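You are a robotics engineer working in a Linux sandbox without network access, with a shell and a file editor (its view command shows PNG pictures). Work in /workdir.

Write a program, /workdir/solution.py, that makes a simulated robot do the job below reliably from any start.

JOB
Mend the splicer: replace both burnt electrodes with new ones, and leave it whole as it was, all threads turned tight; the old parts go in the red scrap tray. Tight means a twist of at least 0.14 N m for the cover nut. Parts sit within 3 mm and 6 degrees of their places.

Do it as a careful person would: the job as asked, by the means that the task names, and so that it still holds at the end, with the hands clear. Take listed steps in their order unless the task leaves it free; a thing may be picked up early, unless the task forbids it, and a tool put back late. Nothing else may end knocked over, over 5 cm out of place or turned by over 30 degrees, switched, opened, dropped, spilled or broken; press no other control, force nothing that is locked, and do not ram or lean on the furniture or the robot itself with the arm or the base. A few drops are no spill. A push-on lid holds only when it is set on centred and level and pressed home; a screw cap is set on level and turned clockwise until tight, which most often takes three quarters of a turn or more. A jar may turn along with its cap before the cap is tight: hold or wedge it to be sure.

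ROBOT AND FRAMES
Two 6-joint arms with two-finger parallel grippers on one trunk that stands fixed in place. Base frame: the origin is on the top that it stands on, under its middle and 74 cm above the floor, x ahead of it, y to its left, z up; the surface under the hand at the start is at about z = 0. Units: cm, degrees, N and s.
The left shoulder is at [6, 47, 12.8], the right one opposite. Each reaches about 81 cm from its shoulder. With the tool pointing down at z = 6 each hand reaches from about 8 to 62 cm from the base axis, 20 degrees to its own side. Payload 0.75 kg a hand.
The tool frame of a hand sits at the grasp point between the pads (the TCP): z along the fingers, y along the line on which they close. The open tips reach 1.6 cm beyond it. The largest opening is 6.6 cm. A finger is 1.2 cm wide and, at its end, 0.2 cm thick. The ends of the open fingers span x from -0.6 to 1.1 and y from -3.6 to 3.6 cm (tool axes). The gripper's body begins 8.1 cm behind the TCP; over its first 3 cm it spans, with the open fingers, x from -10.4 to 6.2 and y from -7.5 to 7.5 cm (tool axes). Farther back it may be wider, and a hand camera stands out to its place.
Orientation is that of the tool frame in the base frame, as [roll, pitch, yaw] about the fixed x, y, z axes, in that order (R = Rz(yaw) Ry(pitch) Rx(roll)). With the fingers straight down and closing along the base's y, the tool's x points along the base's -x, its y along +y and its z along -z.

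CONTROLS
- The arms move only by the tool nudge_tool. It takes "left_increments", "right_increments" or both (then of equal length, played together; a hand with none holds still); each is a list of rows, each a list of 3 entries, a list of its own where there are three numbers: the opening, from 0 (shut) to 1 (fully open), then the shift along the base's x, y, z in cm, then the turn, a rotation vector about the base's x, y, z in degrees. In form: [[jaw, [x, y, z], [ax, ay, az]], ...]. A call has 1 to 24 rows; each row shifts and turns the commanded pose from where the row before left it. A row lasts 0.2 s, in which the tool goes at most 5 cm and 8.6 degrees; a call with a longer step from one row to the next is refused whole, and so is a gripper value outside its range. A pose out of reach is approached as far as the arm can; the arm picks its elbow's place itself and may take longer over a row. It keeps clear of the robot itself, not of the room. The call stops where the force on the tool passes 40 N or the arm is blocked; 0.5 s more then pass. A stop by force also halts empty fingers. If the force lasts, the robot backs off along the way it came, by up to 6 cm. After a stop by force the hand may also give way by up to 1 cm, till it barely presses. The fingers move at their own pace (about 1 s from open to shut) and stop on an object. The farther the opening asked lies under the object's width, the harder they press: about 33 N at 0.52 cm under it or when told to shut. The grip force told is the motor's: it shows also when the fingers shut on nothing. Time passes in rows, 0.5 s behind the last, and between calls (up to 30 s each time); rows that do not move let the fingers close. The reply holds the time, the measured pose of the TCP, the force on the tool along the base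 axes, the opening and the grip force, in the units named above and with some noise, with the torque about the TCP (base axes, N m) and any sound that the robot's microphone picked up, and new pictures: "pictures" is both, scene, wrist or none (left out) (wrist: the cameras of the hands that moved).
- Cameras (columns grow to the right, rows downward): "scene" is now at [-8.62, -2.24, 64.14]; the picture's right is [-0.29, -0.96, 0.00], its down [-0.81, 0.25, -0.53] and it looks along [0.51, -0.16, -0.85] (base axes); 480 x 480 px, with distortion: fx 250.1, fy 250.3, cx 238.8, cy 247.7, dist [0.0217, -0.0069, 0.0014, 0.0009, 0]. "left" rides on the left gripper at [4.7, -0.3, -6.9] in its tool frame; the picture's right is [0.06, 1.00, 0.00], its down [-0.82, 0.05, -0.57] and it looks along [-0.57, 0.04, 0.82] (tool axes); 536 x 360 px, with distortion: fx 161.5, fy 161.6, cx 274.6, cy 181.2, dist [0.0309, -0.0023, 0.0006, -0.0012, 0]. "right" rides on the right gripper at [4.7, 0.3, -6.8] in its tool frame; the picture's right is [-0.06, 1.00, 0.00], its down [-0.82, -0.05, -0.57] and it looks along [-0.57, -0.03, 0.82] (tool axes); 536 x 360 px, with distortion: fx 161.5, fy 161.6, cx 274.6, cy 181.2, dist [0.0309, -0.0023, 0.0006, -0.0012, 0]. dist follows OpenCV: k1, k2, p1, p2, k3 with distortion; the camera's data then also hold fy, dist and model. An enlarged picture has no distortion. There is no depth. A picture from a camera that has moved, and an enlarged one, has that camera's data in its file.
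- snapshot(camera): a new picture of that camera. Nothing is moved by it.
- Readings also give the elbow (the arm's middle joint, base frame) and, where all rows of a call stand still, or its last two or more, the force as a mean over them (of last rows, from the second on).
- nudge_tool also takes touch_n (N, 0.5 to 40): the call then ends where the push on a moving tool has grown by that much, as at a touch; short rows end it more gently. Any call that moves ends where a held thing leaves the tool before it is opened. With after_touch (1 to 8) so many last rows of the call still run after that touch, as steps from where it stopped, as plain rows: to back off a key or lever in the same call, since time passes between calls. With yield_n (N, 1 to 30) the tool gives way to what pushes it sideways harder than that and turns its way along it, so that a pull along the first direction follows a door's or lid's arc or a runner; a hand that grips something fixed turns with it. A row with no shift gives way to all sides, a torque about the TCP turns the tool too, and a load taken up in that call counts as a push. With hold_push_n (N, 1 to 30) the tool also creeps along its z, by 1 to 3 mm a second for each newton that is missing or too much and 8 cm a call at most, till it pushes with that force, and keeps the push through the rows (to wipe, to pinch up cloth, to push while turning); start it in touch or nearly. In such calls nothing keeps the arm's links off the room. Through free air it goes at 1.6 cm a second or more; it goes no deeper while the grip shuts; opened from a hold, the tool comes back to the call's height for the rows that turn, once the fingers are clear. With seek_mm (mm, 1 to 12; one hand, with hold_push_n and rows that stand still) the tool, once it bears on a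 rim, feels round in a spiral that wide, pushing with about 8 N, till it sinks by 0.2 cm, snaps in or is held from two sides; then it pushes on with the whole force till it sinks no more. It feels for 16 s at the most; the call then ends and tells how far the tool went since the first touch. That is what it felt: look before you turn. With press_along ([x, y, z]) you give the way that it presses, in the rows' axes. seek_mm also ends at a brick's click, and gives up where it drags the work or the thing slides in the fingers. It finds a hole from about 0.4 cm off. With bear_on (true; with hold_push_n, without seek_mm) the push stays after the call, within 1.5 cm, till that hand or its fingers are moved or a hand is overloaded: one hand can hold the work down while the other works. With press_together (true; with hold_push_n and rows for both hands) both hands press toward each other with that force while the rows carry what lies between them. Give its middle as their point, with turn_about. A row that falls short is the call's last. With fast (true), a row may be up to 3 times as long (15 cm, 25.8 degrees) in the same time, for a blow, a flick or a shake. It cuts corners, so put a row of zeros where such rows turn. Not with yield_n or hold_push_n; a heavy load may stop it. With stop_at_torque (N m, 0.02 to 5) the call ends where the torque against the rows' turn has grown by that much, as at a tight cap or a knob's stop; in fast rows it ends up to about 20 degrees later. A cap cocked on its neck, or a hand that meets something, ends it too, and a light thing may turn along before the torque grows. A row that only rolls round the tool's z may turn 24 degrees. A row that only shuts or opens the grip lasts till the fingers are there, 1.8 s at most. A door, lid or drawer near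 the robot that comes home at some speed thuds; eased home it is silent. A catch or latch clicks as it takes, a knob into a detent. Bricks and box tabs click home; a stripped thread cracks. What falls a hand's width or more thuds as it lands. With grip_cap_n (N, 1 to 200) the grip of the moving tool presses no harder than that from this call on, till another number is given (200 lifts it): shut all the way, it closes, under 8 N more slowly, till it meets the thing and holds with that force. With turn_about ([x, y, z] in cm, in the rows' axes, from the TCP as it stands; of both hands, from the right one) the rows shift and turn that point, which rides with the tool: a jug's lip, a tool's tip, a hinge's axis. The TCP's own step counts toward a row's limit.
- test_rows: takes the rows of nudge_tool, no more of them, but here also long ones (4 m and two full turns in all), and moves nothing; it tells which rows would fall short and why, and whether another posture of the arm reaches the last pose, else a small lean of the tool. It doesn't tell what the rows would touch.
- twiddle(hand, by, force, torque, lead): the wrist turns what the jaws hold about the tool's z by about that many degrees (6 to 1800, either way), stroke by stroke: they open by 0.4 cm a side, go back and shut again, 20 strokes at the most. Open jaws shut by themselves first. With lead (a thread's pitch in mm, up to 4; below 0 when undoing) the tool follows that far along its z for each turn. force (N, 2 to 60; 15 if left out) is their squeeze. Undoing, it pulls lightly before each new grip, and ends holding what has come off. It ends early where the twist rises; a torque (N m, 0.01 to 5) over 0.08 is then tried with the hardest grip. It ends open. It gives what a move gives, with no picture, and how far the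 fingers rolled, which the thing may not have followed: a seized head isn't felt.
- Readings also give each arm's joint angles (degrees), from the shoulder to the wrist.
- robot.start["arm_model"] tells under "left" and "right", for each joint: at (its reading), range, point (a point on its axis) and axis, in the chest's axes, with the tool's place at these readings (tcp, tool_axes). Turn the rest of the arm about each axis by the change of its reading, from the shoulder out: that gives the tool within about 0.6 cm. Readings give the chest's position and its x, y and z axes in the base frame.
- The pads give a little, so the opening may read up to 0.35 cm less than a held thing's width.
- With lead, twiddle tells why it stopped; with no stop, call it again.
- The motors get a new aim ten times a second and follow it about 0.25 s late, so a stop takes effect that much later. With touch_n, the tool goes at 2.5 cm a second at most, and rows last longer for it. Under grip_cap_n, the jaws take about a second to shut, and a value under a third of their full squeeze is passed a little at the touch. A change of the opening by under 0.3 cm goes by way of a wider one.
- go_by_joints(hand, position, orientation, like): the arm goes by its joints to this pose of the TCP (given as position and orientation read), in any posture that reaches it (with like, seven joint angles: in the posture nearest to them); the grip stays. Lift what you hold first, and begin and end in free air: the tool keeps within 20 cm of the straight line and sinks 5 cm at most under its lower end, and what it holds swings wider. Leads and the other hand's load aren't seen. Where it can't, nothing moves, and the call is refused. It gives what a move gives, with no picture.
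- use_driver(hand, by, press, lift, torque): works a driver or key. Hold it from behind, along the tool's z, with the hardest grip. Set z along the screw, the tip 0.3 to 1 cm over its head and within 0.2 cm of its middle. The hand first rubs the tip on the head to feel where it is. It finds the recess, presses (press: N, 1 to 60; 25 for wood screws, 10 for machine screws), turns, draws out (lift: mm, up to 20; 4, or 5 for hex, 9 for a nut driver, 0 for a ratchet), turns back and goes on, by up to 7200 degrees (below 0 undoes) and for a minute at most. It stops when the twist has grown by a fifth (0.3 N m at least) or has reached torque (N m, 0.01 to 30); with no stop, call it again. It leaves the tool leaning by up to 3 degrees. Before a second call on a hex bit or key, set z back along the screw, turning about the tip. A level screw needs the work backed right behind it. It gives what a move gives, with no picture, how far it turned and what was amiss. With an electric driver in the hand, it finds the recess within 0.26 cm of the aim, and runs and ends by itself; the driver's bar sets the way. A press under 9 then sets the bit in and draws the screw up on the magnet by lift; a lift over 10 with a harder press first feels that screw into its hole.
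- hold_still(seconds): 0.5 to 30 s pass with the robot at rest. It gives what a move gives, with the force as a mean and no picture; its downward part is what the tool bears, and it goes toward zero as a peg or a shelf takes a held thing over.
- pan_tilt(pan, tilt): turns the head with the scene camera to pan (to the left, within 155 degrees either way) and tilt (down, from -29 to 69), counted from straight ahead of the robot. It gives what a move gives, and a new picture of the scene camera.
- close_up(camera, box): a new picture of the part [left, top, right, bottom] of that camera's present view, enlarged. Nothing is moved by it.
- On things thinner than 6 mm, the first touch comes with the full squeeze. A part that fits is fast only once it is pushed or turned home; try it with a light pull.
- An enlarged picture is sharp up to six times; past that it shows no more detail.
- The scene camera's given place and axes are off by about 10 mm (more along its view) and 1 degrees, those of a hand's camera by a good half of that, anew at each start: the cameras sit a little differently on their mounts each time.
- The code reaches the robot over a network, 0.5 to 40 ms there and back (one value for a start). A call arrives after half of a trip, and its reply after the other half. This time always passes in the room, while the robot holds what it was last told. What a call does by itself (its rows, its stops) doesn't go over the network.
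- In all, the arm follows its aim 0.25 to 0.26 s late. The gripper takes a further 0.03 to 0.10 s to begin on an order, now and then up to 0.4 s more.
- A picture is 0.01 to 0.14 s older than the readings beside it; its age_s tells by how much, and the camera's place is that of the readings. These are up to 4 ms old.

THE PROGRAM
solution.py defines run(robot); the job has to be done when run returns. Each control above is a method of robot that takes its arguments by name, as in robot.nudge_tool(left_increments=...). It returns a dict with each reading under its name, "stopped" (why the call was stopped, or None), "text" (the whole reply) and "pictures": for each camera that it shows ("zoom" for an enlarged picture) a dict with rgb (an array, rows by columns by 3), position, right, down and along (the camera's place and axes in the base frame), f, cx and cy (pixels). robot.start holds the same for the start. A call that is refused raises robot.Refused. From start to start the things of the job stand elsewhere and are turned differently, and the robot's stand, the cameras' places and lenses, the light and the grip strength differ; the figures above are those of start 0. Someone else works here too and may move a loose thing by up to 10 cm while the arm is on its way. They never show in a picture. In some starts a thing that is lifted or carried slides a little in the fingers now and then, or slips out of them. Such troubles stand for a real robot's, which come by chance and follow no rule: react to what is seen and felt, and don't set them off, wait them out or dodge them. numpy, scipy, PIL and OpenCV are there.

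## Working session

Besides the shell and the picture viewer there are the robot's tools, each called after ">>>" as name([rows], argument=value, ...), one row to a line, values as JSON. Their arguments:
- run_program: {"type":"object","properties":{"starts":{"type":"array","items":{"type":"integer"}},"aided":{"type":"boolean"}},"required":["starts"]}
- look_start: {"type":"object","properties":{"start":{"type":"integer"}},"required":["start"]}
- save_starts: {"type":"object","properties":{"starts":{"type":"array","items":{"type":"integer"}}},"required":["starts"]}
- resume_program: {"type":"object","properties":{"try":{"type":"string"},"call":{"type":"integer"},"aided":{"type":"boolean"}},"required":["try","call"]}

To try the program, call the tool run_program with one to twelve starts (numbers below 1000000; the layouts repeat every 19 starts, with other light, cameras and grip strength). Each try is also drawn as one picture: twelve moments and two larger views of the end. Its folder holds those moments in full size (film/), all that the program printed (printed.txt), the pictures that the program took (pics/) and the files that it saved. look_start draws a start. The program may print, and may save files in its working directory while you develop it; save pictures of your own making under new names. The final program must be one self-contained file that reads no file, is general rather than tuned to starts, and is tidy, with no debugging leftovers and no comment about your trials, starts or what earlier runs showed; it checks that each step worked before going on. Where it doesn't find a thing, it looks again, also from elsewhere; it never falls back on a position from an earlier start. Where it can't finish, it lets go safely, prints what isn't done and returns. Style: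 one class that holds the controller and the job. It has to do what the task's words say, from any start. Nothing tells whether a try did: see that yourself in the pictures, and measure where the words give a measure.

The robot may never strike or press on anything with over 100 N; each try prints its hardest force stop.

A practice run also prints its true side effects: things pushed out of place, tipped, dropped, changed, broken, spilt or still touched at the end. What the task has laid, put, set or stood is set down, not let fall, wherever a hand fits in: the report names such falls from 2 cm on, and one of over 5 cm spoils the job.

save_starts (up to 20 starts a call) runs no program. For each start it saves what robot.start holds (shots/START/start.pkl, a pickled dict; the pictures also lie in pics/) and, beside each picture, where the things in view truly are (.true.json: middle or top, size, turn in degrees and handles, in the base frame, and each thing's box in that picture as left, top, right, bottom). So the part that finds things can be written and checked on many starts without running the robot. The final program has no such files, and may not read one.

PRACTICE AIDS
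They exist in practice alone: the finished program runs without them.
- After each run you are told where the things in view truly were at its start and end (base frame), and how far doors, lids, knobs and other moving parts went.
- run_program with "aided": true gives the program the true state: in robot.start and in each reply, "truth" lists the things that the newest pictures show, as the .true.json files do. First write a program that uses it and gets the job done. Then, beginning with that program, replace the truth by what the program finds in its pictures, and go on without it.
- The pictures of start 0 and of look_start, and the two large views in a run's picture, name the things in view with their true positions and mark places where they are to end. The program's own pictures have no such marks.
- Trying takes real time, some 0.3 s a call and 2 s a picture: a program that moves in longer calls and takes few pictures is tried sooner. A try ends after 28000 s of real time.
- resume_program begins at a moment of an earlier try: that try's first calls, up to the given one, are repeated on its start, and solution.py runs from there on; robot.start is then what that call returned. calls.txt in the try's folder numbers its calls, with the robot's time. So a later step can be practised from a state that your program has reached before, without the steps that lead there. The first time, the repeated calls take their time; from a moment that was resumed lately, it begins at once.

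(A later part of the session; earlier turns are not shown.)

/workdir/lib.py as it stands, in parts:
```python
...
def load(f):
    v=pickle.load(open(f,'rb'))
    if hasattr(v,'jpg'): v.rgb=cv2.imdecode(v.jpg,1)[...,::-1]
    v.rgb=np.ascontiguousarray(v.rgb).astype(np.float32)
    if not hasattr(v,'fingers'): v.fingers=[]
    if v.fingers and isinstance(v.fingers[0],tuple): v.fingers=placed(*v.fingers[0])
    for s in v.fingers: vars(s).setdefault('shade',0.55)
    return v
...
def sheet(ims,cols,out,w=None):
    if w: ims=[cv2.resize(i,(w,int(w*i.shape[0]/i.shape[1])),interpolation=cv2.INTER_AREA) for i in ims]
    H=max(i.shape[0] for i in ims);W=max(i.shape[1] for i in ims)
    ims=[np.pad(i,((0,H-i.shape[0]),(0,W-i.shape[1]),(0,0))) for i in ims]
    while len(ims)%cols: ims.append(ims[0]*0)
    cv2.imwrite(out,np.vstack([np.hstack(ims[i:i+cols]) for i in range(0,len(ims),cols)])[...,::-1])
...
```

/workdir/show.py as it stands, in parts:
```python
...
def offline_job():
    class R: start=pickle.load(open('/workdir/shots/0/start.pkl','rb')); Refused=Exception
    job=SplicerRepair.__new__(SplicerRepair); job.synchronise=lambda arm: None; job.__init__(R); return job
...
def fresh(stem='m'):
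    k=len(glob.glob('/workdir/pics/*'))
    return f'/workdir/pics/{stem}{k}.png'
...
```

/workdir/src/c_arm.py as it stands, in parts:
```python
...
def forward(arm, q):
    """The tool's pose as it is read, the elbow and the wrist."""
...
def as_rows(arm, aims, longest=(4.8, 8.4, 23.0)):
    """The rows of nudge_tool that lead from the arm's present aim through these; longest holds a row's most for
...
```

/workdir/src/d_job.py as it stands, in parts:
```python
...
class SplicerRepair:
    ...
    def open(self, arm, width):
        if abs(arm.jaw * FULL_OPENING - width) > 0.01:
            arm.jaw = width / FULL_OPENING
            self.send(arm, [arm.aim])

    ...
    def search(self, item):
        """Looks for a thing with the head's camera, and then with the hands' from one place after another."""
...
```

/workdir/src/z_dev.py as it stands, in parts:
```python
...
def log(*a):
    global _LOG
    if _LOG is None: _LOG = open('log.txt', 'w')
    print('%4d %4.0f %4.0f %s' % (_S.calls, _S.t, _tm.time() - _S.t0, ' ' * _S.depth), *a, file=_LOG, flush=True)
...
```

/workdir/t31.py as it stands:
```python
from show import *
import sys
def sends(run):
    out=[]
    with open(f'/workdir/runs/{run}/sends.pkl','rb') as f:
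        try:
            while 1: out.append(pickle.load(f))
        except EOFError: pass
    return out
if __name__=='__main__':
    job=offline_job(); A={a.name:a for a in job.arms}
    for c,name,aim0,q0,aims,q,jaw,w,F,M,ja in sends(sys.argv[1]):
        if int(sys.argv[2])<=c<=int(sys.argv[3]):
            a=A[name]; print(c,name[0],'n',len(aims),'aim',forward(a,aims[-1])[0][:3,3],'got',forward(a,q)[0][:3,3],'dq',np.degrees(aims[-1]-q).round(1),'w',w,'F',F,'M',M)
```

```bash
cd /workdir && python3 show.py 042_start47 130r 131r 134r c=3 w=430; python3 - <<'E'
from lib import *
for n in (130,131,134,160,175,187):
    v=load(f'runs/042_start47/v/{n:03d}.pkl'); print(n,[(t['name'],t['centre'],t.get('yaw')) for t in v.truth or [] if ('nut' in t['name'] or 'body' in t['name']) and 'centre' in t])
E
python3 t31.py 042_start47 704 742 | cut -c1-170 | awk 'NR%2==0'
```

```text
/workdir/pics/m22.png
130 [('splicer body', [17.4, -4.4, 6.3], -58.0), ('cover nut', [3.5, -13.1, 0.9], -176.0), ('cover nut', [20.7, -4.4, 12.6], -114.0)]
131 [('splicer body', [22.6, -4.5, 6.3], -24.0), ('cover nut', [3.5, -13.1, 0.9], -176.0), ('cover nut', [25.4, -2.7, 12.6], -125.0)]
134 [('splicer body', [22.6, -4.5, 6.3], -24.0), ('cover nut', [3.5, -13.1, 0.9], -176.0), ('cover nut', [25.4, -2.7, 12.6], -125.0)]
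160 [('splicer body', [22.6, -4.5, 6.3], -24.0), ('cover nut', [3.5, -13.1, 0.9], -176.0), ('cover nut', [25.4, -2.7, 13.0], -135.0)]
175 [('splicer body', [22.6, -4.5, 6.3], -24.0), ('cover nut', [3.5, -13.1, 0.9], -176.0), ('cover nut', [25.4, -2.7, 12.6], 79.0)]
187 [('splicer body', [22.6, -4.5, 6.3], -24.0), ('cover nut', [3.5, -13.1, 0.9], -176.0), ('cover nut', [25.4, -2.7, 12.6], 79.0)]
706 r n 24 aim [20.45 -4.03 15.44] got [20.25 -4.13 14.42] dq [ -0.2  -1.   -0.5  -0.1   0.1 103.3] w 2.07 F [1.0, 1.8, 0.0] M [-0.15, 0.07, 0.0]
708 r n 1 aim [20.31 -3.96 15.43] got [20.27 -4.13 14.42] dq [ 0.  -0.9 -0.6  0.   0.1  1.3] w 2.07 F [-1.0, -3.7, -0.7] M [0.24, 0.05, 0.16]
710 r n 1 aim [20.31 -3.96 15.43] got [20.27 -4.12 14.42] dq [ 0.  -0.9 -0.5  0.   0.1  1.4] w 2.05 F [-2.1, -5.3, -0.5] M [0.28, -0.13, 0.22]
712 r n 1 aim [20.31 -3.96 15.43] got [20.23 -4.1  14.43] dq [-0.  -0.9 -0.5 -0.   0.1  1.4] w 2.07 F [-1.8, -6.5, -0.9] M [0.25, -0.14, 0.15]
714 r n 1 aim [20.31 -3.96 15.43] got [20.18 -4.09 14.44] dq [-0.1 -0.9 -0.5 -0.   0.1  0.8] w 2.07 F [-1.8, -6.2, -0.9] M [0.08, -0.18, 0.14]
716 r n 1 aim [20.31 -3.96 15.43] got [20.16 -4.06 14.45] dq [-0.1 -0.9 -0.6 -0.1  0.2  1.2] w 2.07 F [-1.8, -1.8, 0.2] M [0.07, -0.1, 0.15]
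718 r n 1 aim [20.31 -3.96 15.43] got [20.19 -4.06 14.46] dq [-0.1 -0.9 -0.5  0.   0.2  1.3] w 2.07 F [0.2, 0.0, 0.4] M [0.05, 0.12, 0.19]
720 r n 1 aim [20.31 -3.96 15.43] got [20.5  -4.17 14.48] dq [ 0.2 -1.  -0.4  0.3 -0.   0.6] w 2.07 F [-1.6, -5.7, -1.1] M [0.13, -0.13, 0.05]
722 r n 1 aim [20.31 -3.96 15.43] got [20.45 -4.16 14.47] dq [ 0.2 -1.  -0.3  0.1 -0.1  1.3] w 2.07 F [-0.4, -3.3, 0.1] M [0.18, -0.19, 0.18]
724 r n 1 aim [20.31 -3.96 15.43] got [20.4  -4.16 14.5 ] dq [ 0.1 -0.9 -0.4  0.1 -0.1  1.6] w 2.07 F [2.7, 6.2, 2.0] M [-0.2, -0.04, 0.23]
726 r n 1 aim [20.31 -3.96 15.43] got [20.37 -4.16 14.49] dq [ 0.1 -0.9 -0.4  0.2 -0.1  1.6] w 2.07 F [-1.2, -4.1, 0.3] M [0.18, -0.21, 0.15]
728 r n 1 aim [20.31 -3.96 15.43] got [20.28 -4.12 14.47] dq [-0.  -0.9 -0.5  0.1  0.   1.2] w 2.07 F [0.2, -2.6, 0.4] M [-0.13, -0.05, 0.15]
730 r n 1 aim [20.31 -3.96 15.43] got [20.25 -4.09 14.48] dq [-0.1 -0.9 -0.4  0.1  0.   0.8] w 2.07 F [-2.4, -7.1, -1.8] M [0.24, -0.18, 0.07]
732 r n 7 aim [20.31 -3.96 15.43] got [20.58 -3.83 14.55] dq [ 0.1 -1.  -0.2  0.3  0.8  1.1] w 1.8 F [1.5, 0.9, 0.3] M [0.32, -0.21, 0.16]
734 r n 1 aim [20.31 -3.96 15.43] got [20.6  -3.85 14.63] dq [ 0.2 -1.  -0.1  0.2  0.5  0.9] w 1.72 F [3.2, 6.6, 0.8] M [-0.02, 0.14, 0.15]
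736 r n 1 aim [20.31 -3.96 15.43] got [20.66 -3.82 14.63] dq [ 0.2 -1.  -0.1  0.2  0.7  1.6] w 1.65 F [1.4, 0.8, 0.0] M [0.35, -0.18, 0.21]
738 r n 1 aim [20.31 -3.96 15.43] got [20.72 -3.81 14.69] dq [ 0.3 -0.9  0.   0.2  0.7  0.7] w 1.5 F [2.3, 2.0, -4.8] M [0.29, 0.02, 0.11]
740 r n 1 aim [20.31 -3.96 15.43] got [20.78 -3.8  14.7 ] dq [ 0.4 -1.   0.1  0.3  0.7  1.5] w 1.41 F [4.6, 7.3, -1.2] M [0.02, -0.05, 0.2]
742 r n 1 aim [20.93 -3.59 15.75] got [20.89 -3.75 14.72] dq [ 0.  -1.  -0.5  0.   0.  -0.2] w 1.32 F [-1.9, -4.5, -6.5] M [-0.08, 0.22, 0.0]
```

View /workdir/pics/m22.png

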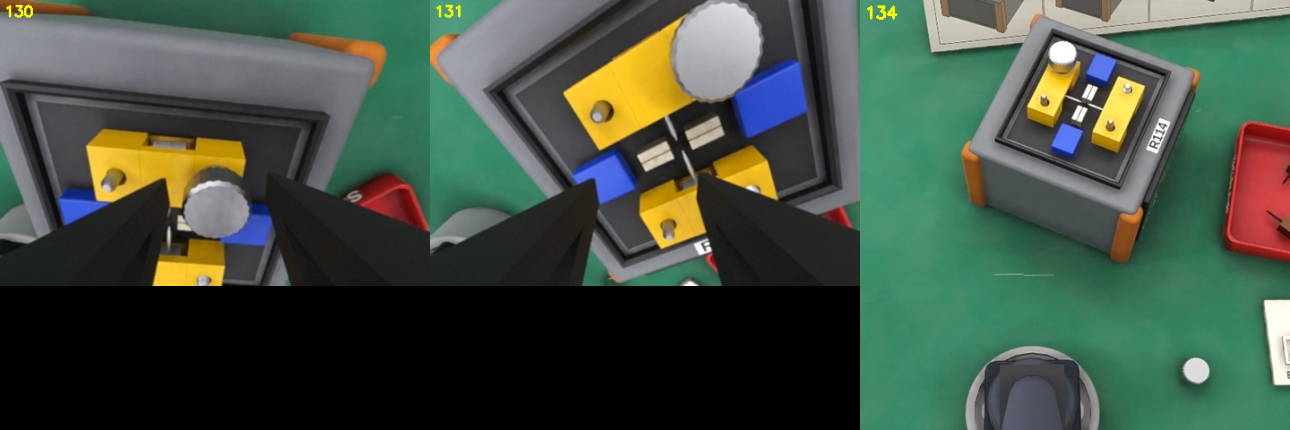

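```bash
cd /workdir && cat > t43.py <<'E'
import re,glob,sys
for run in sorted(glob.glob('runs/%s_*'%sys.argv[1])):
    inside=False; yaw=None; seq=[]; idle=[]; wait=False
    for l in open(run+'/log.txt'):
        if '> tighten' in l: inside=True; seq=[]; idle=[]
        m=re.search(r'match v\d+ splicer .*? q [\d.]+ d [\d.]+ \[(.*?)\]',l)
        if m:
            p=[float(x) for x in m.group(1).split()]
            if wait: print(run[-2:],'idle %.3f'%(sum(idle)/max(len(idle),1)),' '.join(seq[:14]),'| dyaw %.1f dxy %.2f %.2f'%((p[5]-yaw[5]+180)%360-180,p[0]-yaw[0],p[1]-yaw[1])); wait=False
            yaw=p
        if inside:
            m=re.search(r'roll \w+ ([-\d.]+) (6.50 )?= (\w+) w ([\d.]+) tw ([-\d.]+) q5 ([-\d.]+) lag ([-\d.]+)',l)
            if m and m.group(1)!='-150':
                if m.group(2): 
                    if m.group(3)=='True' and float(m.group(5))<.1: idle.append(float(m.group(5)))
                    else: seq.append('S' if m.group(3)=='False' else 'E%s'%m.group(5))
                else: seq.append('%s/%.1f'%(m.group(5)[1:],float(m.group(7))))
            if '< seat' in l or 'SETBACK' in l: inside=False; wait=True
E
python3 t43.py 038; python3 t43.py 042
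```

```text
39 idle 0.043 S .19/1.4 .19/1.5 .15/1.4 .08/1.0 .10/1.0 .14/1.0 .20/1.2 .20/1.4 .22/1.6 .23/1.9 .23/1.6 | dyaw 0.0 dxy -0.02 0.05
39 idle 0.038 S .14/1.4 .18/1.7 .21/1.6 .25/1.5 | dyaw -0.1 dxy -0.04 0.05
40 idle 0.037 S .18/1.4 .20/1.4 .25/1.8 | dyaw -0.7 dxy -0.01 0.06
40 idle 0.045 S .15/1.3 .16/1.2 .23/1.6 .24/1.6 .19/1.5 .15/1.4 .22/1.5 | dyaw -0.8 dxy 0.01 -0.03
41 idle 0.044 S .18/1.5 .20/1.7 .28/1.9 | dyaw -0.1 dxy 0.01 -0.03
41 idle 0.038 .03/0.5 .04/0.6 .04/0.4 .04/0.5 .04/0.4 .04/0.2 .05/0.3 .05/0.4 .04/0.3 E0.18 .22/1.2 .21/1.4 .25/1.6 | dyaw -0.1 dxy 0.02 -0.01
43 idle 0.039 S .19/1.3 .20/1.4 .24/1.5 .28/1.7 | dyaw 0.1 dxy 0.03 0.01
43 idle 0.046 S .14/1.3 .22/1.4 .32/1.8 | dyaw 0.1 dxy 0.00 0.04
44 idle 0.052 S .25/1.6 .25/1.8 .20/1.2 .19/1.4 .09/1.0 .18/1.0 .26/1.5 | dyaw -1.7 dxy 0.17 0.14
44 idle 0.027 E0.11 .09/0.2 .06/0.2 .08/0.3 .05/0.3 .00/0.1 .07/0.3 .06/-0.1 .05/0.3 .05/0.2 E0.18 .13/1.3 .08/1.0 .17/1.3 | dyaw -1.5 dxy 0.05 -0.12
45 idle 0.036 0.01/-0.0 .02/-0.1 .03/-0.1 .06/-0.3 .03/-0.3 .03/-0.3 .09/0.3 .05/0.1 .04/0.0 S .17/1.4 .21/1.3 .25/1.7 | dyaw 0.0 dxy 0.00 0.02
45 idle 0.052 S .22/1.6 .26/1.5 .27/1.9 | dyaw 0.0 dxy -0.03 0.06
46 idle 0.048 S .22/1.3 .25/1.5 .25/1.8 .31/2.0 | dyaw -0.2 dxy 0.07 0.01
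46 idle 0.005  | dyaw -2.6 dxy 0.15 -0.33
48 idle 0.033 .07/0.2 .07/0.3 .05/0.2 .03/0.4 .07/0.4 .05/0.2 .05/0.1 .06/0.2 .02/0.2 .05/0.3 .04/0.5 .01/-0.2 S .14/1.5 | dyaw -0.0 dxy 0.01 -0.01
48 idle 0.039 E0.10 .03/0.4 .04/0.5 .04/0.5 .03/0.6 .05/0.6 .06/0.6 .03/0.6 .01/0.3 .07/0.5 .04/0.2 .03/0.2 .04/0.1 S | dyaw -0.2 dxy 0.01 0.02
40 idle 0.035 .07/0.1 .04/0.2 .02/0.3 .03/0.0 .04/0.2 .03/0.1 .01/0.1 .05/0.3 .05/0.3 E0.12 .09/0.7 .13/0.8 .13/0.7 .15/1.1 | dyaw -0.2 dxy -0.01 -0.08
40 idle 0.024 E0.11 .00/-0.0 .08/0.2 .04/0.5 .02/0.1 .06/0.4 .05/0.2 .09/0.4 .00/-0.0 .03/0.1 E0.13 .05/1.0 .13/1.0 .12/1.1 | dyaw -0.2 dxy 0.04 -0.03
42 idle 0.041 S .15/1.2 .23/1.2 .23/1.5 .23/1.4 | dyaw -0.1 dxy 0.03 0.04
42 idle 0.045 S .20/1.3 .27/1.9 | dyaw -0.2 dxy -0.03 -0.05
46 idle 0.038 S .19/1.4 .25/1.6 | dyaw -0.6 dxy 0.04 0.02
46 idle 0.035 S .19/1.3 .20/1.7 .22/1.5 .19/1.3 .26/1.7 | dyaw -0.9 dxy 0.01 -0.05
47 idle 0.048 S .17/1.3 .16/1.3 .22/1.5 .22/1.4 .13/1.2 .15/1.4 .13/1.1 .14/0.8 .08/0.7 .15/1.2 .14/1.1 .19/1.3 E0.11 | dyaw 35.8 dxy 5.46 -0.29
47 idle 0.040 S .16/1.2 .15/1.0 .20/1.2 .17/1.2 .20/1.4 .16/1.4 .18/1.4 .14/1.2 .13/1.0 .15/1.0 .10/0.7 .11/0.9 E0.21 | dyaw 3.1 dxy 0.34 -0.20
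47 idle 0.037 S .20/1.4 .24/1.5 .16/1.4 .22/1.3 .17/1.3 .15/0.9 .13/1.1 .12/0.8 .11/0.8 .13/1.1 .18/1.0 .23/1.5 | dyaw 0.3 dxy 0.02 0.04
47 idle 0.037 S .10/1.1 .17/1.2 .17/0.9 .25/1.4 | dyaw -0.1 dxy 0.02 -0.04
49 idle 0.028 S .18/1.6 .18/1.8 .14/1.2 .19/1.5 .22/1.7 .25/1.8 | dyaw -0.1 dxy 0.00 0.01
49 idle 0.044 S .20/1.9 .24/1.9 .27/2.0 | dyaw 0.0 dxy -0.02 -0.01
51 idle 0.038 S .14/1.1 .19/1.1 .20/1.3 .22/1.6 .27/1.4 | dyaw -0.0 dxy -0.01 -0.04
51 idle 0.039 S .18/1.2 .18/1.3 .15/1.3 .18/1.4 .21/1.2 .20/1.7 .26/1.7 | dyaw -0.3 dxy -0.02 -0.10
53 idle 0.043 S .15/1.2 .18/1.2 .21/1.6 .22/1.8 .26/1.9 | dyaw 0.1 dxy -0.05 0.03
53 idle 0.041 S .18/1.3 .16/1.3 .17/1.4 .22/1.6 .25/1.6 | dyaw 0.1 dxy 0.02 -0.03
54 idle 0.055 S .21/1.6 .24/1.8 .23/1.7 .25/1.4 | dyaw -0.3 dxy 0.03 0.05
54 idle 0.060 E0.10 S .17/1.2 .21/1.3 .23/1.6 .19/1.6 .21/1.7 .27/1.7 .31/2.0 | dyaw -0.1 dxy 0.06 0.01
55 idle 0.048 S .22/1.5 .19/1.4 .16/1.2 .15/1.0 .17/1.0 .15/1.2 .24/1.2 .21/1.6 .26/1.8 | dyaw -0.0 dxy 0.02 0.03
55 idle 0.037 .04/0.7 .04/0.3 .05/0.7 .06/0.5 .07/0.8 .07/0.6 .10/0.4 .01/0.4 .03/0.6 E0.15 .16/0.9 .14/0.8 .15/1.1 .14/1.0 | dyaw -0.2 dxy 0.01 -0.03
56 idle 0.032 S .16/1.5 .17/1.7 .23/1.6 .26/1.8 | dyaw -0.5 dxy 0.03 0.08
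56 idle 0.040 .10/0.8 .06/0.2 .05/0.4 .08/0.9 .06/0.8 .03/0.5 .06/0.6 .04/0.9 .02/0.6 .01/0.3 .08/0.6 .06/0.8 S .22/1.7 | dyaw -0.0 dxy -0.01 0.05
```

```bash
cd /workdir && python3 - <<'E'
from show import *
job=offline_job()
with open('runs/042_start51/sends.pkl','rb') as f:
    while 1:
        s=pickle.load(f)
        if s[0]==457: break
print(np.degrees(s[3]),'\n',np.degrees(s[5]),s[-1])
for q in s[4][:30:2]: print(np.degrees(q),forward(job.arms[0],q)[0][:3,3])
print(len(as_rows(NS(**{**vars(job.arms[0]),'aim':s[2]}),s[4])))
print(job.robot.start['arm_model']['left']['range'])
E
grep -n "" runs/042_start51/calls.txt | sed -n 452,459p
```

```text
[-87.88  48.23  44.26   1.1   88.41  95.77] 
 [-76.68  55.45  16.6    1.85 109.34  25.43] [76.7, 55.4, 0.0, 16.7, -1.9, 109.3, -25.5]
[-87.98  46.3   44.13   1.24  88.17  95.77] [ 8.42 -9.24  9.03]
[-88.04  40.37  51.73   1.28  86.43  95.77] [ 8.31 -7.41 10.73]
[-88.07  34.64  59.24   1.29  84.76  95.77] [ 8.21 -5.31 12.1 ]
[-88.1   28.92  66.75   1.3   83.08  95.77] [ 8.1  -2.96 13.25]
[-88.14  23.21  74.26   1.3   81.41  95.77] [ 7.99 -0.39 14.16]
[-88.17  17.5   81.77   1.31  79.74  95.77] [ 7.87  2.39 14.82]
[-88.2   11.8   89.28   1.32  78.06  95.77] [ 7.76  5.33 15.22]
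[-88.24   6.11  96.79   1.32  76.39  95.77] [ 7.64  8.43 15.34]
[-88.27   0.42 104.3    1.33  74.71  95.77] [ 7.51 11.65 15.17]
[-88.3   -5.27 111.81   1.34  73.04  95.77] [ 7.39 14.95 14.72]
[-84.61  -5.49 110.26   0.97  74.47  81.69] [ 9.36 14.85 15.62]
[-81.15  -5.7  109.64   0.97  75.3   67.75] [11.3  15.12 16.05]
[-77.7   -5.92 109.03   0.96  76.13  53.8 ] [13.21 15.51 16.49]
[-74.24  -6.14 108.41   0.96  76.96  39.86] [15.09 16.02 16.92]
[-70.78  -6.35 107.8    0.96  77.79  25.91] [16.93 16.65 17.36]
52
[[-175.0, 175.0], [-104.0, 70.0], [0.0, 0.0], [2.0, 178.0], [-175.0, 175.0], [-105.0, 126.0], [-175.0, 175.0]]
452:452 662.2 s nudge_tool
453:453 663.3 s nudge_tool
454:454 665.4 s nudge_tool
455:455 667.4 s nudge_tool
456:456 672.8 s nudge_tool
457:457 673.5 s nudge_tool
458:458 674.4 s go_by_joints
459:459 679.9 s nudge_tool
```

```bash
cd /workdir && python3 - <<'E'
from show import *
ims=[]
for run,n,name in (('038_start46',136,'nut'),('038_start46',145,'nut'),('038_start46',146,'nut'),('042_start50',62,'nut'),('042_start50',63,'nut'),('042_start50',97,'nut')):
    v=load(f'runs/{run}/v/{n:03d}.pkl'); print(run,n,v.arm and v.arm[0],round(v.f),[(t['centre'],t.get('tilt')) for t in v.truth or [] if name in t['name'] and 'centre' in t])
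    ims.append(v.rgb.astype(np.uint8)[:360])
out=fresh(); sheet(ims[:4],2,out); print(out)
E
```

```text
038_start46 136 None 754 [([20.3, 1.5, 11.1], 68), ([19.5, 3.4, 12.6], 0)]
038_start46 145 left 325 [([20.3, 1.5, 11.1], 68), ([19.5, 3.4, 12.6], 0)]
038_start46 146 None 195 [([20.3, 1.5, 11.1], 68), ([19.5, 3.4, 12.6], 0)]
042_start50 62 right 404 [([43.1, -11.1, 12.6], 0), ([55.3, -20.2, 1.1], 90)]
042_start50 63 right 325 [([43.1, -11.1, 12.6], 0), ([55.3, -20.2, 1.1], 90)]
042_start50 97 right 325 [([43.1, -11.1, 12.6], 0), ([55.3, -20.2, 1.1], 90)]
/workdir/pics/m23.png
```

View /workdir/pics/m23.png

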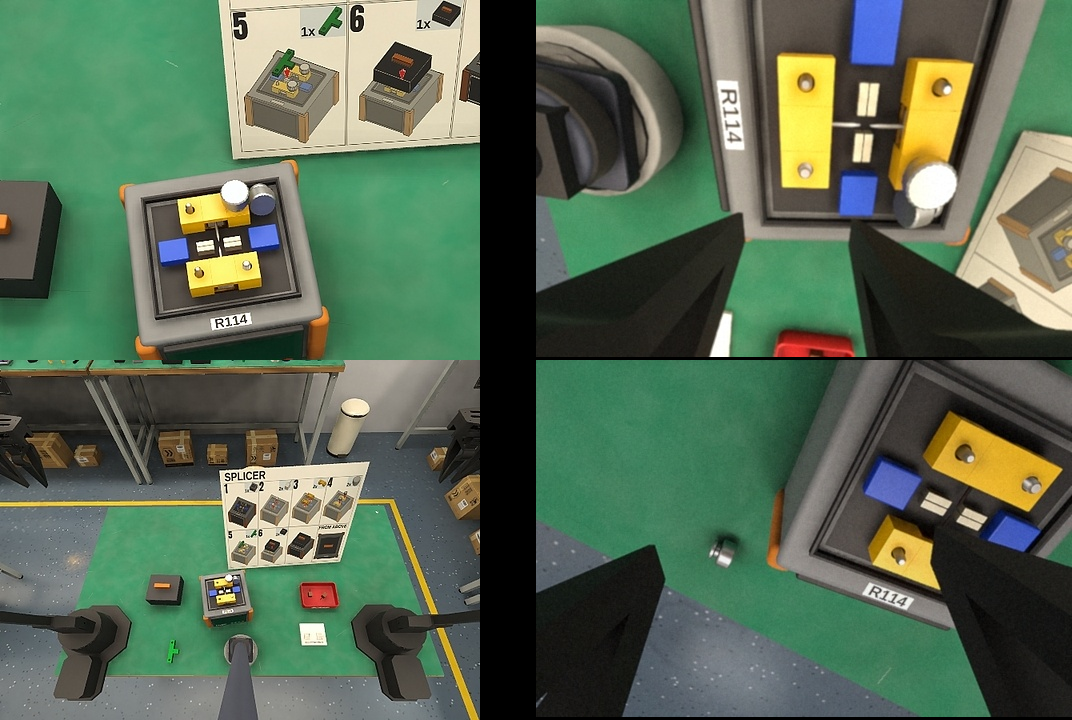

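```bash
cd /workdir && wc -l src/*.py && cat build.sh && cat ed.py && cat src/a_vision.py
```

```text
  402 src/a_vision.py
  208 src/b_things.py
  128 src/c_arm.py
  862 src/d_job.py
  110 src/z_dev.py
 1710 total
#!/bin/bash
# build.sh final | build.sh dev [LAST] [RESUME]
cd /workdir; cat src/[a-d]_*.py > solution.py
if [ "$1" = dev ]; then cat src/z_dev.py >> solution.py; printf "LAST = %s\nRESUME = '%s'\n" "${2:-None}" "$3" >> solution.py; fi
python3 -m py_compile solution.py && wc -l solution.py
def sub(p,a,b,n=1):
    s=open(p).read(); assert s.count(a)>=1,(p,a); assert n==0 or s.count(a)==n,(p,a,s.count(a)); open(p,'w').write(s.replace(a,b))
V,B,C,D,Z=['/workdir/src/'+x for x in ('a_vision.py','b_things.py','c_arm.py','d_job.py','z_dev.py')]
"""Mends a fusion splicer: takes it apart, swaps its two electrodes and puts it together again.

Every thing is a set of convex solids whose edges are fitted to the pictures. The head camera finds the things,
the hand cameras guide each grip and each fit. Lengths are in cm; poses are 4 x 4 matrices.
"""
from contextlib import suppress
from functools import partial
from itertools import product
from types import SimpleNamespace as NS

import cv2
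import numpy as np
from scipy.spatial import ConvexHull
from scipy.spatial.transform import Rotation as Rot


# ---------------------------------------------------------------- poses and solids

def pose(p=(0, 0, 0), R=np.eye(3)):
    p, R = np.asarray(p, float), np.asarray(R, float)
    T = np.zeros(np.broadcast_shapes(p.shape[:-1], R.shape[:-2]) + (4, 4))
    T[..., :3, :3], T[..., :3, 3], T[..., 3, 3] = R, p, 1
    return T


def turn(vector):
    vector = np.asarray(vector, float)
    return Rot.from_rotvec(vector.reshape(-1, 3)).as_matrix().reshape(vector.shape + (3,))


def about(axis, radians):
    return turn(np.multiply.outer(radians, np.eye(3)[axis]))


def at(x=0.0, y=0.0, z=0.0, yaw=0.0):
    """A level pose; the yaw is in degrees."""
    return pose(np.stack(np.broadcast_arrays(x, y, z), -1), about(2, np.radians(yaw)))


def heading(T):
    return np.degrees(np.arctan2(T[..., 1, 0], T[..., 0, 0]))


def levelled(T, z=None):
    return at(T[0, 3], T[1, 3], T[2, 3] if z is None else z, heading(T))


def angle(A, B):
    """The angle in degrees between two directions."""
    return float(np.degrees(np.arccos(np.clip(np.dot(A, B), -1, 1))))


def inv(T):
    return np.linalg.inv(T)


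def apply(T, P):
    return np.asarray(P, float) @ T[:3, :3].T + T[:3, 3]


def gap(A, B):
    """The shift and the turn that lead from pose A to pose B, along the base axes."""
    return np.r_[B[:3, 3] - A[:3, 3], Rot.from_matrix(B[:3, :3] @ A[:3, :3].T).as_rotvec()]


def apart(A, B):
    return float(np.hypot(*(A[:2, 3] - B[:2, 3])))


def blend(A, B, part):
    d = np.multiply.outer(part, gap(A, B))
    return pose(A[:3, 3] + d[..., :3], turn(d[..., 3:]) @ A[:3, :3])


def moved(T, pivot, delta):
    """T shifted by delta[:3] and turned by delta[3:] about the pivot, all in its own axes."""
    R = turn(delta[3:])
    return T @ pose(delta[:3] + pivot - R @ pivot, R)


def solid(points, colour=(0, 0, 0), weight=1.0, shade=0.55):
    """A convex body: its corners, its face planes, its edges, how much these count in a fit, and the share of its
    colour that upright faces show."""
    points = np.array(points, float)
    hull = ConvexHull(points)
    planes, face = [], []
    for equation in hull.equations:
        same = [k for k, plane in enumerate(planes) if np.abs(plane - equation).max() < 1e-4]
        face.append(same[0] if same else len(planes))
        if not same:
            planes.append(equation)
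    edges = {tuple(sorted(np.delete(corners, k))) + tuple(sorted((face[t], face[n])))
             for t, corners in enumerate(hull.simplices) for k, n in enumerate(hull.neighbors[t])
             if face[t] != face[n]}
    return NS(points=points, planes=np.array(planes), edges=np.array(sorted(edges)),
              colour=np.array(colour, float), weight=weight, shade=shade)


def box(x, y, z, colour=(0, 0, 0), weight=1.0):
    """A box between two bounds along each axis; a single number stands for both its signs."""
    x, y, z = ((-bounds, bounds) if np.isscalar(bounds) else bounds for bounds in (x, y, z))
    return solid([(a, b, c) for a in x for b in y for c in z], colour, weight)


def lathe(x, y, rings, colour=(0, 0, 0), weight=1.0, sides=8, shade=0.55):
    angles = np.arange(sides) * 2 * np.pi / sides
    return solid([(x + r * np.cos(a), y + r * np.sin(a), z) for r, z in rings for a in angles], colour, weight, shade)


def placed(model, T):
    return [NS(**{**vars(s), 'points': apply(T, s.points), 'planes': s.planes @ inv(T)}) for s in model]


def wireframe(model, spacing):
    """Points along all edges of a model."""
    ends = np.vstack([s.points[s.edges[:, :2]] for s in model])
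    points = np.vstack([np.linspace(a, b, int(np.linalg.norm(b - a) / spacing) + 2) for a, b in ends])
    return np.unique(points.round(2), axis=0)


def distance(points, solids):
    """For each point a lower bound of its distance from the solids; below zero inside one."""
    nearest = np.full(points.shape[:-1], 99.0, np.float32)
    flat = points.reshape(-1, 3).T.astype(np.float32)
    for s in solids:
        planes = s.planes.astype(np.float32)
        nearest = np.minimum(nearest, (planes[:, :3] @ flat + planes[:, 3:]).max(0).reshape(nearest.shape))
    return nearest


# ---------------------------------------------------------------- fitting a model to a picture

def features(rgb):
    """Log brightness and two hues that do not depend on the brightness."""
    r, g, b = np.moveaxis(np.asarray(rgb, np.float32), -1, 0)
    total = r + g + b + 45
    return np.stack([np.log(total), 3 * (r - g) / total, 3 * ((r + g) / 2 - b) / total], -1)


def make_view(picture):
    rgb = np.ascontiguousarray(picture['rgb']).astype(np.float32)
    axes = Rot.from_matrix(np.c_[picture['right'], picture['down'], picture['along']]).as_matrix()
    return NS(rgb=rgb, f=float(picture['f']), c=np.array([picture['cx'], picture['cy']], float),
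              size=np.array(rgb.shape[1::-1]), T=pose(picture['position'], axes), fingers=[])


def project(view, P):
    """Pixels of points in the camera's frame."""
    return view.c + view.f * P[..., :2] / np.maximum(P[..., 2:], 0.1)


def pixels(view, P):
    """Pixels of points in the base frame."""
    return project(view, apply(inv(view.T), P))


def rays(view, uv):
    uv = np.asarray(uv, float)
    return np.concatenate([(uv - view.c) / view.f, np.ones(uv.shape[:-1] + (1,))], -1)


def sample(image, uv, border=cv2.BORDER_REPLICATE):
    uv = np.ascontiguousarray(uv, np.float32)
    return cv2.remap(image, uv[..., 0], uv[..., 1], cv2.INTER_LINEAR, borderMode=border)


def cast(scene, directions, backdrop=(0, 0, 0)):
    """Where rays from the camera meet (model, pose) pairs: the depth, the body, its colour, and how it looks there.
    The z axis of each model points up."""
    bodies = [(s, T) for model, T in scene for s in model]
    depth = np.full(len(directions), np.inf)
    index = np.full(len(directions), -1)
    light = np.ones(len(directions))
    for k, (s, T) in enumerate(bodies):
        normals = s.planes[:, :3] @ T[:3, :3].T
        rate = normals @ directions.T
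        t = (normals @ T[:3, 3] - s.planes[:, 3])[:, None] / np.where(np.abs(rate) < 1e-9, 1e-9, rate)
        entering = np.where(rate < 0, t, -np.inf)
        near, far = entering.max(0), np.where(rate >= 0, t, np.inf).min(0)
        hit = (near < far) & (near > 0) & (near < depth)
        depth[hit], index[hit] = near[hit], k
        light[hit] = s.shade + (1 - s.shade) * s.planes[entering[:, hit].argmax(0), 2].clip(0)
    colours = np.array([s.colour for s, _ in bodies] + [backdrop], float)[index]
    return depth, index, colours, features(colours * light[:, None])


def outline(view, model, T, others, backdrop, spacing=5.0):
    """Points on the model's visible edges, with the change of colour expected across each; None if too few."""
    eye = inv(T)[:3, 3]
    ends, owner = [], []
    for k, s in enumerate(model):
        front = s.planes[:, :3] @ eye + s.planes[:, 3] > 0
        a, b = s.edges[:, 2], s.edges[:, 3]
        sharp = (s.planes[a, :3] * s.planes[b, :3]).sum(1) < 0.6
        shown = s.edges[((front[a] != front[b]) | (front[a] & sharp)) & (s.weight > 0), :2]
        ends.append(s.points[shown])
        owner += [k] * len(shown)
    ends = np.vstack(ends)
    seen = apply(T, ends)
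    tangent = np.diff(project(view, seen), axis=1)[:, 0]
    length = np.linalg.norm(tangent, axis=1)
    count = np.where(seen[..., 2].min(1) > 0.5, np.clip(np.round(length / spacing), length > 2, 120), 0).astype(int)
    edge = np.repeat(np.arange(len(ends)), count)
    along = (np.arange(len(edge)) - (np.cumsum(count) - count)[edge] + 0.5) / count[edge]
    P = ends[edge, 0] + along[:, None] * (ends[edge, 1] - ends[edge, 0])
    uv = project(view, apply(T, P))
    inside = ((uv > 4) & (uv < view.size - 5)).all(1)
    P, uv, edge = P[inside], uv[inside], edge[inside]
    normal, owner = tangent[edge, ::-1] * [1, -1] / length[edge, None], np.array(owner, int)[edge]
    probes = uv + np.array([-2.2, -0.6, 0.6, 2.2])[:, None, None] * normal
    depth, index, colours, shaded = (x.reshape(4, len(P), *x.shape[1:]) for x in cast(
        [(model, T)] + others, rays(view, probes).reshape(-1, 3), backdrop))
    change = shaded[2] - shaded[1]
    trust = np.where(np.linalg.norm(change[:, 1:], axis=1) > 0.4, 0.3, 1.0)
    change[:, 0] *= trust
    strength = np.linalg.norm(change, axis=1)
    plain = np.maximum(np.abs(shaded[0] - shaded[1]).max(1), np.abs(shaded[3] - shaded[2]).max(1)) < 0.25
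    keep = (depth[1:3] > apply(T, P)[:, 2] - 0.25).all(0) & (index[1:3] == owner).any(0) & plain & (strength > 0.2)
    if keep.sum() < 12:
        return None
    weight = np.array([s.weight for s in model])[owner] * np.where((colours[1] == colours[2]).all(1), 0.35, 1.0)
    direction = change / np.maximum(strength, 1e-6)[:, None]
    direction[:, 0] *= trust
    return NS(P=P[keep], normal=normal[keep], direction=direction[keep], strength=strength[keep], weight=weight[keep])


def agreement(edges, change):
    """How well measured changes of colour (one row for each edge point) match the expected ones."""
    got = (change * edges.direction[:, None]).sum(-1) / np.minimum(edges.strength, 1.0)[:, None]
    return np.clip(2.2 * got, -0.3, 1.0)


def find_steps(view, edges, uv, reach):
    """Along each edge normal: the places of colour steps and how well each matches."""
    offsets = np.arange(-reach - 3, reach + 3.01, 0.5)
    line = uv[:, None] + offsets[None, :, None] * edges.normal[:, None]
    side = edges.normal[:, None, ::-1] * [1, -1]
    profile = sum(sample(view.rgb, line + k * side) for k in (-1.5, -0.5, 0.5, 1.5)) / 4
    slope = np.linalg.norm(profile[:, 4:] + profile[:, 3:-1] - profile[:, 1:-3] - profile[:, :-4], axis=2)
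    left, mid, right = slope[:, 3:-5], slope[:, 4:-4], slope[:, 5:-3]
    feat = features(profile)
    match = agreement(edges, feat[:, 11:-1] - feat[:, 1:-11])
    match = np.where((mid >= left) & (mid > right) & (match > 0.2), match, 0)
    shift = 0.25 * (left - right) / np.minimum(left - 2 * mid + right, -1e-6)
    return offsets[6:-6] + np.clip(shift, -0.25, 0.25), match


def refine(view, edges, T, prior, pivot, sigma, reach):
    """Robust least squares of the edge points onto the colour steps, under a prior on the pose."""
    uv = project(view, apply(T, edges.P))
    places, match = find_steps(view, edges, uv, reach)
    rows = np.arange(len(uv))
    for width in np.geomspace(max(reach / 2, 1.0), 0.8, 6):
        Q = apply(T, edges.P)
        now = ((project(view, Q) - uv) * edges.normal).sum(1)
        best = (match / (1 + ((places - now[:, None]) / width) ** 2)).argmax(1)
        error = places[rows, best] - now
        w = edges.weight * match[rows, best] / (1 + (error / width) ** 2) ** 2 / (2 * width ** 2)
        pull = np.c_[edges.normal, -(edges.normal * Q[:, :2]).sum(1) / Q[:, 2]] * (view.f / Q[:, 2:]) @ T[:3, :3]
        J = np.c_[pull, np.cross(edges.P - pivot, pull)]
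        D = inv(prior) @ T
        off = np.r_[apply(D, pivot) - pivot, Rot.from_matrix(D[:3, :3]).as_rotvec()]
        step = np.linalg.solve((J.T * w) @ J + np.diag(sigma ** -2), (J.T * w) @ error - off / sigma ** 2)
        T = moved(T, pivot, step)
    good = (match[rows, best] > 0) & (np.abs(error) < 1.3)
    return NS(T=T, edges=edges, good=good, support=edges.weight @ good,
              quality=edges.weight @ good / edges.weight.sum(), doubt=((off / sigma) ** 2).sum())


def search(view, edges, T, pivot, sigma):
    """A few poses around T at which the edge points meet the expected colours best."""
    rng = np.random.default_rng(0)
    pick = rng.permutation(len(edges.P))[:220]
    few = NS(**{key: value[pick] for key, value in vars(edges).items()})
    per_cm = view.f / apply(T, few.P)[:, 2].mean()
    centres, scale = np.zeros((1, 6)), 1.0
    for _ in range(3):
        blur = float(np.clip(0.25 * scale * per_cm * sigma[:3].max(), 1.2, 5.0))
        feat = features(cv2.GaussianBlur(view.rgb, (0, 0), 0.6 * blur))
        deltas = centres[rng.integers(len(centres), size=1200)] + 1.3 * scale * sigma * rng.normal(size=(1200, 6))
        deltas[:len(centres)] = centres
        P = ((few.P - pivot) @ turn(deltas[:, 3:]).swapaxes(1, 2)).swapaxes(0, 1) + pivot + deltas[:, :3]
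        uv = project(view, apply(T, P))
        step = (1 + blur) * few.normal[:, None]
        score = few.weight @ agreement(few, sample(feat, uv + step) - sample(feat, uv - step)) / few.weight.sum()
        score -= 0.004 * ((deltas / sigma) ** 2).sum(1)
        centres, scale = deltas[np.argsort(-score)[:12]], 0.4 * scale
    return [moved(T, pivot, delta) for delta in centres[[0, 4, 9]]]


def fit(view, model, prior, others, spread, pivot, backdrop):
    """The model's pose near the prior, how many of its edge points the picture confirms, and what share of them.

    The others are solids in the base frame. The spread is that of the prior: across and up (cm), tilt and yaw
    (degrees).
    """
    across, up, tilt, yaw = spread
    sigma = np.r_[across, across, up, np.radians([tilt, tilt, yaw])]
    turned, into_camera = pose(R=prior[:3, :3]), inv(view.T)
    model, pivot = placed(model, turned), apply(turned, pivot)
    start, others = into_camera @ pose(prior[:3, 3]), [(others, into_camera)]
    unseen = NS(T=prior, support=0.0, quality=0.0, doubt=0.0)
    edges = outline(view, model, start, others, backdrop)
    if edges is None:
        return unseen
    starts = [start] + search(view, edges, start, pivot, sigma)
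    result = max((refine(view, edges, T, start, pivot, sigma, 6) for T in starts), key=merit)
    for reach in (5, 3):
        edges = outline(view, model, result.T, others, backdrop, 4.0)
        if edges is None:
            return unseen
        result = refine(view, edges, result.T, start, pivot, sigma, reach)
    result.T = view.T @ result.T @ turned
    result.turned = turned
    return result


def merit(result):
    return result.quality - 0.004 * result.doubt


def evidence(result):
    """The merit of a fit among others that show more or less of a thing."""
    return merit(result) + 0.25 * np.log(1 + result.support)


# ---------------------------------------------------------------- finding things by their colour

def chart(view, image, centre, half, step):
    """A one-channel image of the view, redrawn on a level square round the centre; and its cells' places."""
    ticks = np.arange(-half, half + step / 2, step)
    places = np.stack(np.broadcast_arrays(ticks[:, None], ticks, 0.0), -1) + centre
    return sample(image.astype(np.float32), pixels(view, places), cv2.BORDER_CONSTANT), places


def mat_mask(view):
    _, red, yellow = np.moveaxis(features(cv2.GaussianBlur(view.rgb, (0, 0), 0.7)), -1, 0)
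    return (red < -0.3) & (red > -1.15) & (np.abs(yellow) < 0.45)


def likeness(view, colour):
    """For each pixel how like the colour it is: by hue, and for a grey or white also by brightness."""
    feat, wanted = features(view.rgb), features(colour)
    like = np.exp(-((feat[..., 1:] - wanted[1:]) ** 2).sum(-1) / 0.18)
    return like if np.abs(wanted[1:]).max() > 0.2 else like * view.rgb.min(-1) / 255


def blobs(view, cue, centre, half, known=()):
    """The places round the centre that stand out as patches of the cue's colour and size, the clearest first.
    Known solids that look as they should do not count."""
    step = min(cue.size / 6, 0.5)
    like, places = chart(view, likeness(view, cue.colour), centre, half + cue.size, step)
    if known:
        uv = pixels(view, places)
        depth, _, _, expected = cast([(known, inv(view.T))], rays(view, uv).reshape(-1, 3))
        change = sample(features(view.rgb), uv).reshape(-1, 3) - expected
        change[:, 0] -= np.median(change[np.isfinite(depth), 0]) if np.isfinite(depth).any() else 0
        like *= (np.linalg.norm(change, axis=1).clip(0, 1) * np.isfinite(depth)).reshape(like.shape)
    size = cue.size / step
    score = cv2.GaussianBlur(like, (0, 0), size / 3) - cv2.GaussianBlur(like, (0, 0), size / 1.2)
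    peaks = (score == cv2.dilate(score, np.ones((int(size) | 1,) * 2))) & (score > 0.01)
    peaks &= np.linalg.norm(places - centre, axis=-1) < half
    return places[peaks][np.argsort(-score[peaks])]


def hull_of(mask):
    corners = cv2.convexHull(cv2.findNonZero(cv2.erode(np.uint8(mask), np.ones((3, 3)))))
    return cv2.fillConvexPoly(np.zeros(mask.shape, np.uint8), corners, 1) > 0


def paper_mask(view, table):
    """For each pixel 1 on white paper and -1 on the mat; a grey counts for paper only within the table's outline."""
    mat = mat_mask(view)
    light = view.rgb @ [1.6, 0.4, -1.0] / np.median(view.rgb[mat][:, 1])
    inside = cv2.fillConvexPoly(np.zeros(mat.shape, np.uint8), cv2.convexHull(np.int32(pixels(view, table))), 1)
    grey = np.where(inside, 0.3, -0.4) * np.interp(light, [0.5, 0.7], [0, 1])
    return np.where(mat, -1, grey + (1 - grey) * np.interp(light, [1.0, 1.3], [0, 1]))


def silhouette_fit(view, model, weights, places):
    """The level pose near one of the places at which the model's silhouette covers most of the weights."""
    small = cv2.resize(weights.astype(np.float32), None, fx=0.5, fy=0.5, interpolation=cv2.INTER_AREA)

    def covered(x):
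        mask = np.zeros(small.shape, np.uint8)
        for s in model:
            uv = pixels(view, apply(at(x[0], x[1], 0, x[2]), s.points)) / 2
            cv2.fillConvexPoly(mask, cv2.convexHull(np.int32(8 * np.clip(uv, -2000, 2000))), 1, shift=3)
        return float(small[mask > 0].sum())

    def climb(x):
        score = covered(x)
        for size in (4, 2, 1, 0.5):
            for step in np.tile(np.vstack([np.eye(3), -np.eye(3)]) * [size, size, 3 * size], (3, 1)):
                while (better := covered(x + step)) > score:
                    x, score = x + step, better
        return score, tuple(x)

    rough = sorted((np.r_[place[:2], yaw] for place in places for yaw in range(0, 360, 30)), key=covered)
    _, (x, y, yaw) = max(climb(x) for x in rough[-12:])
    return at(x, y, 0, yaw)
```

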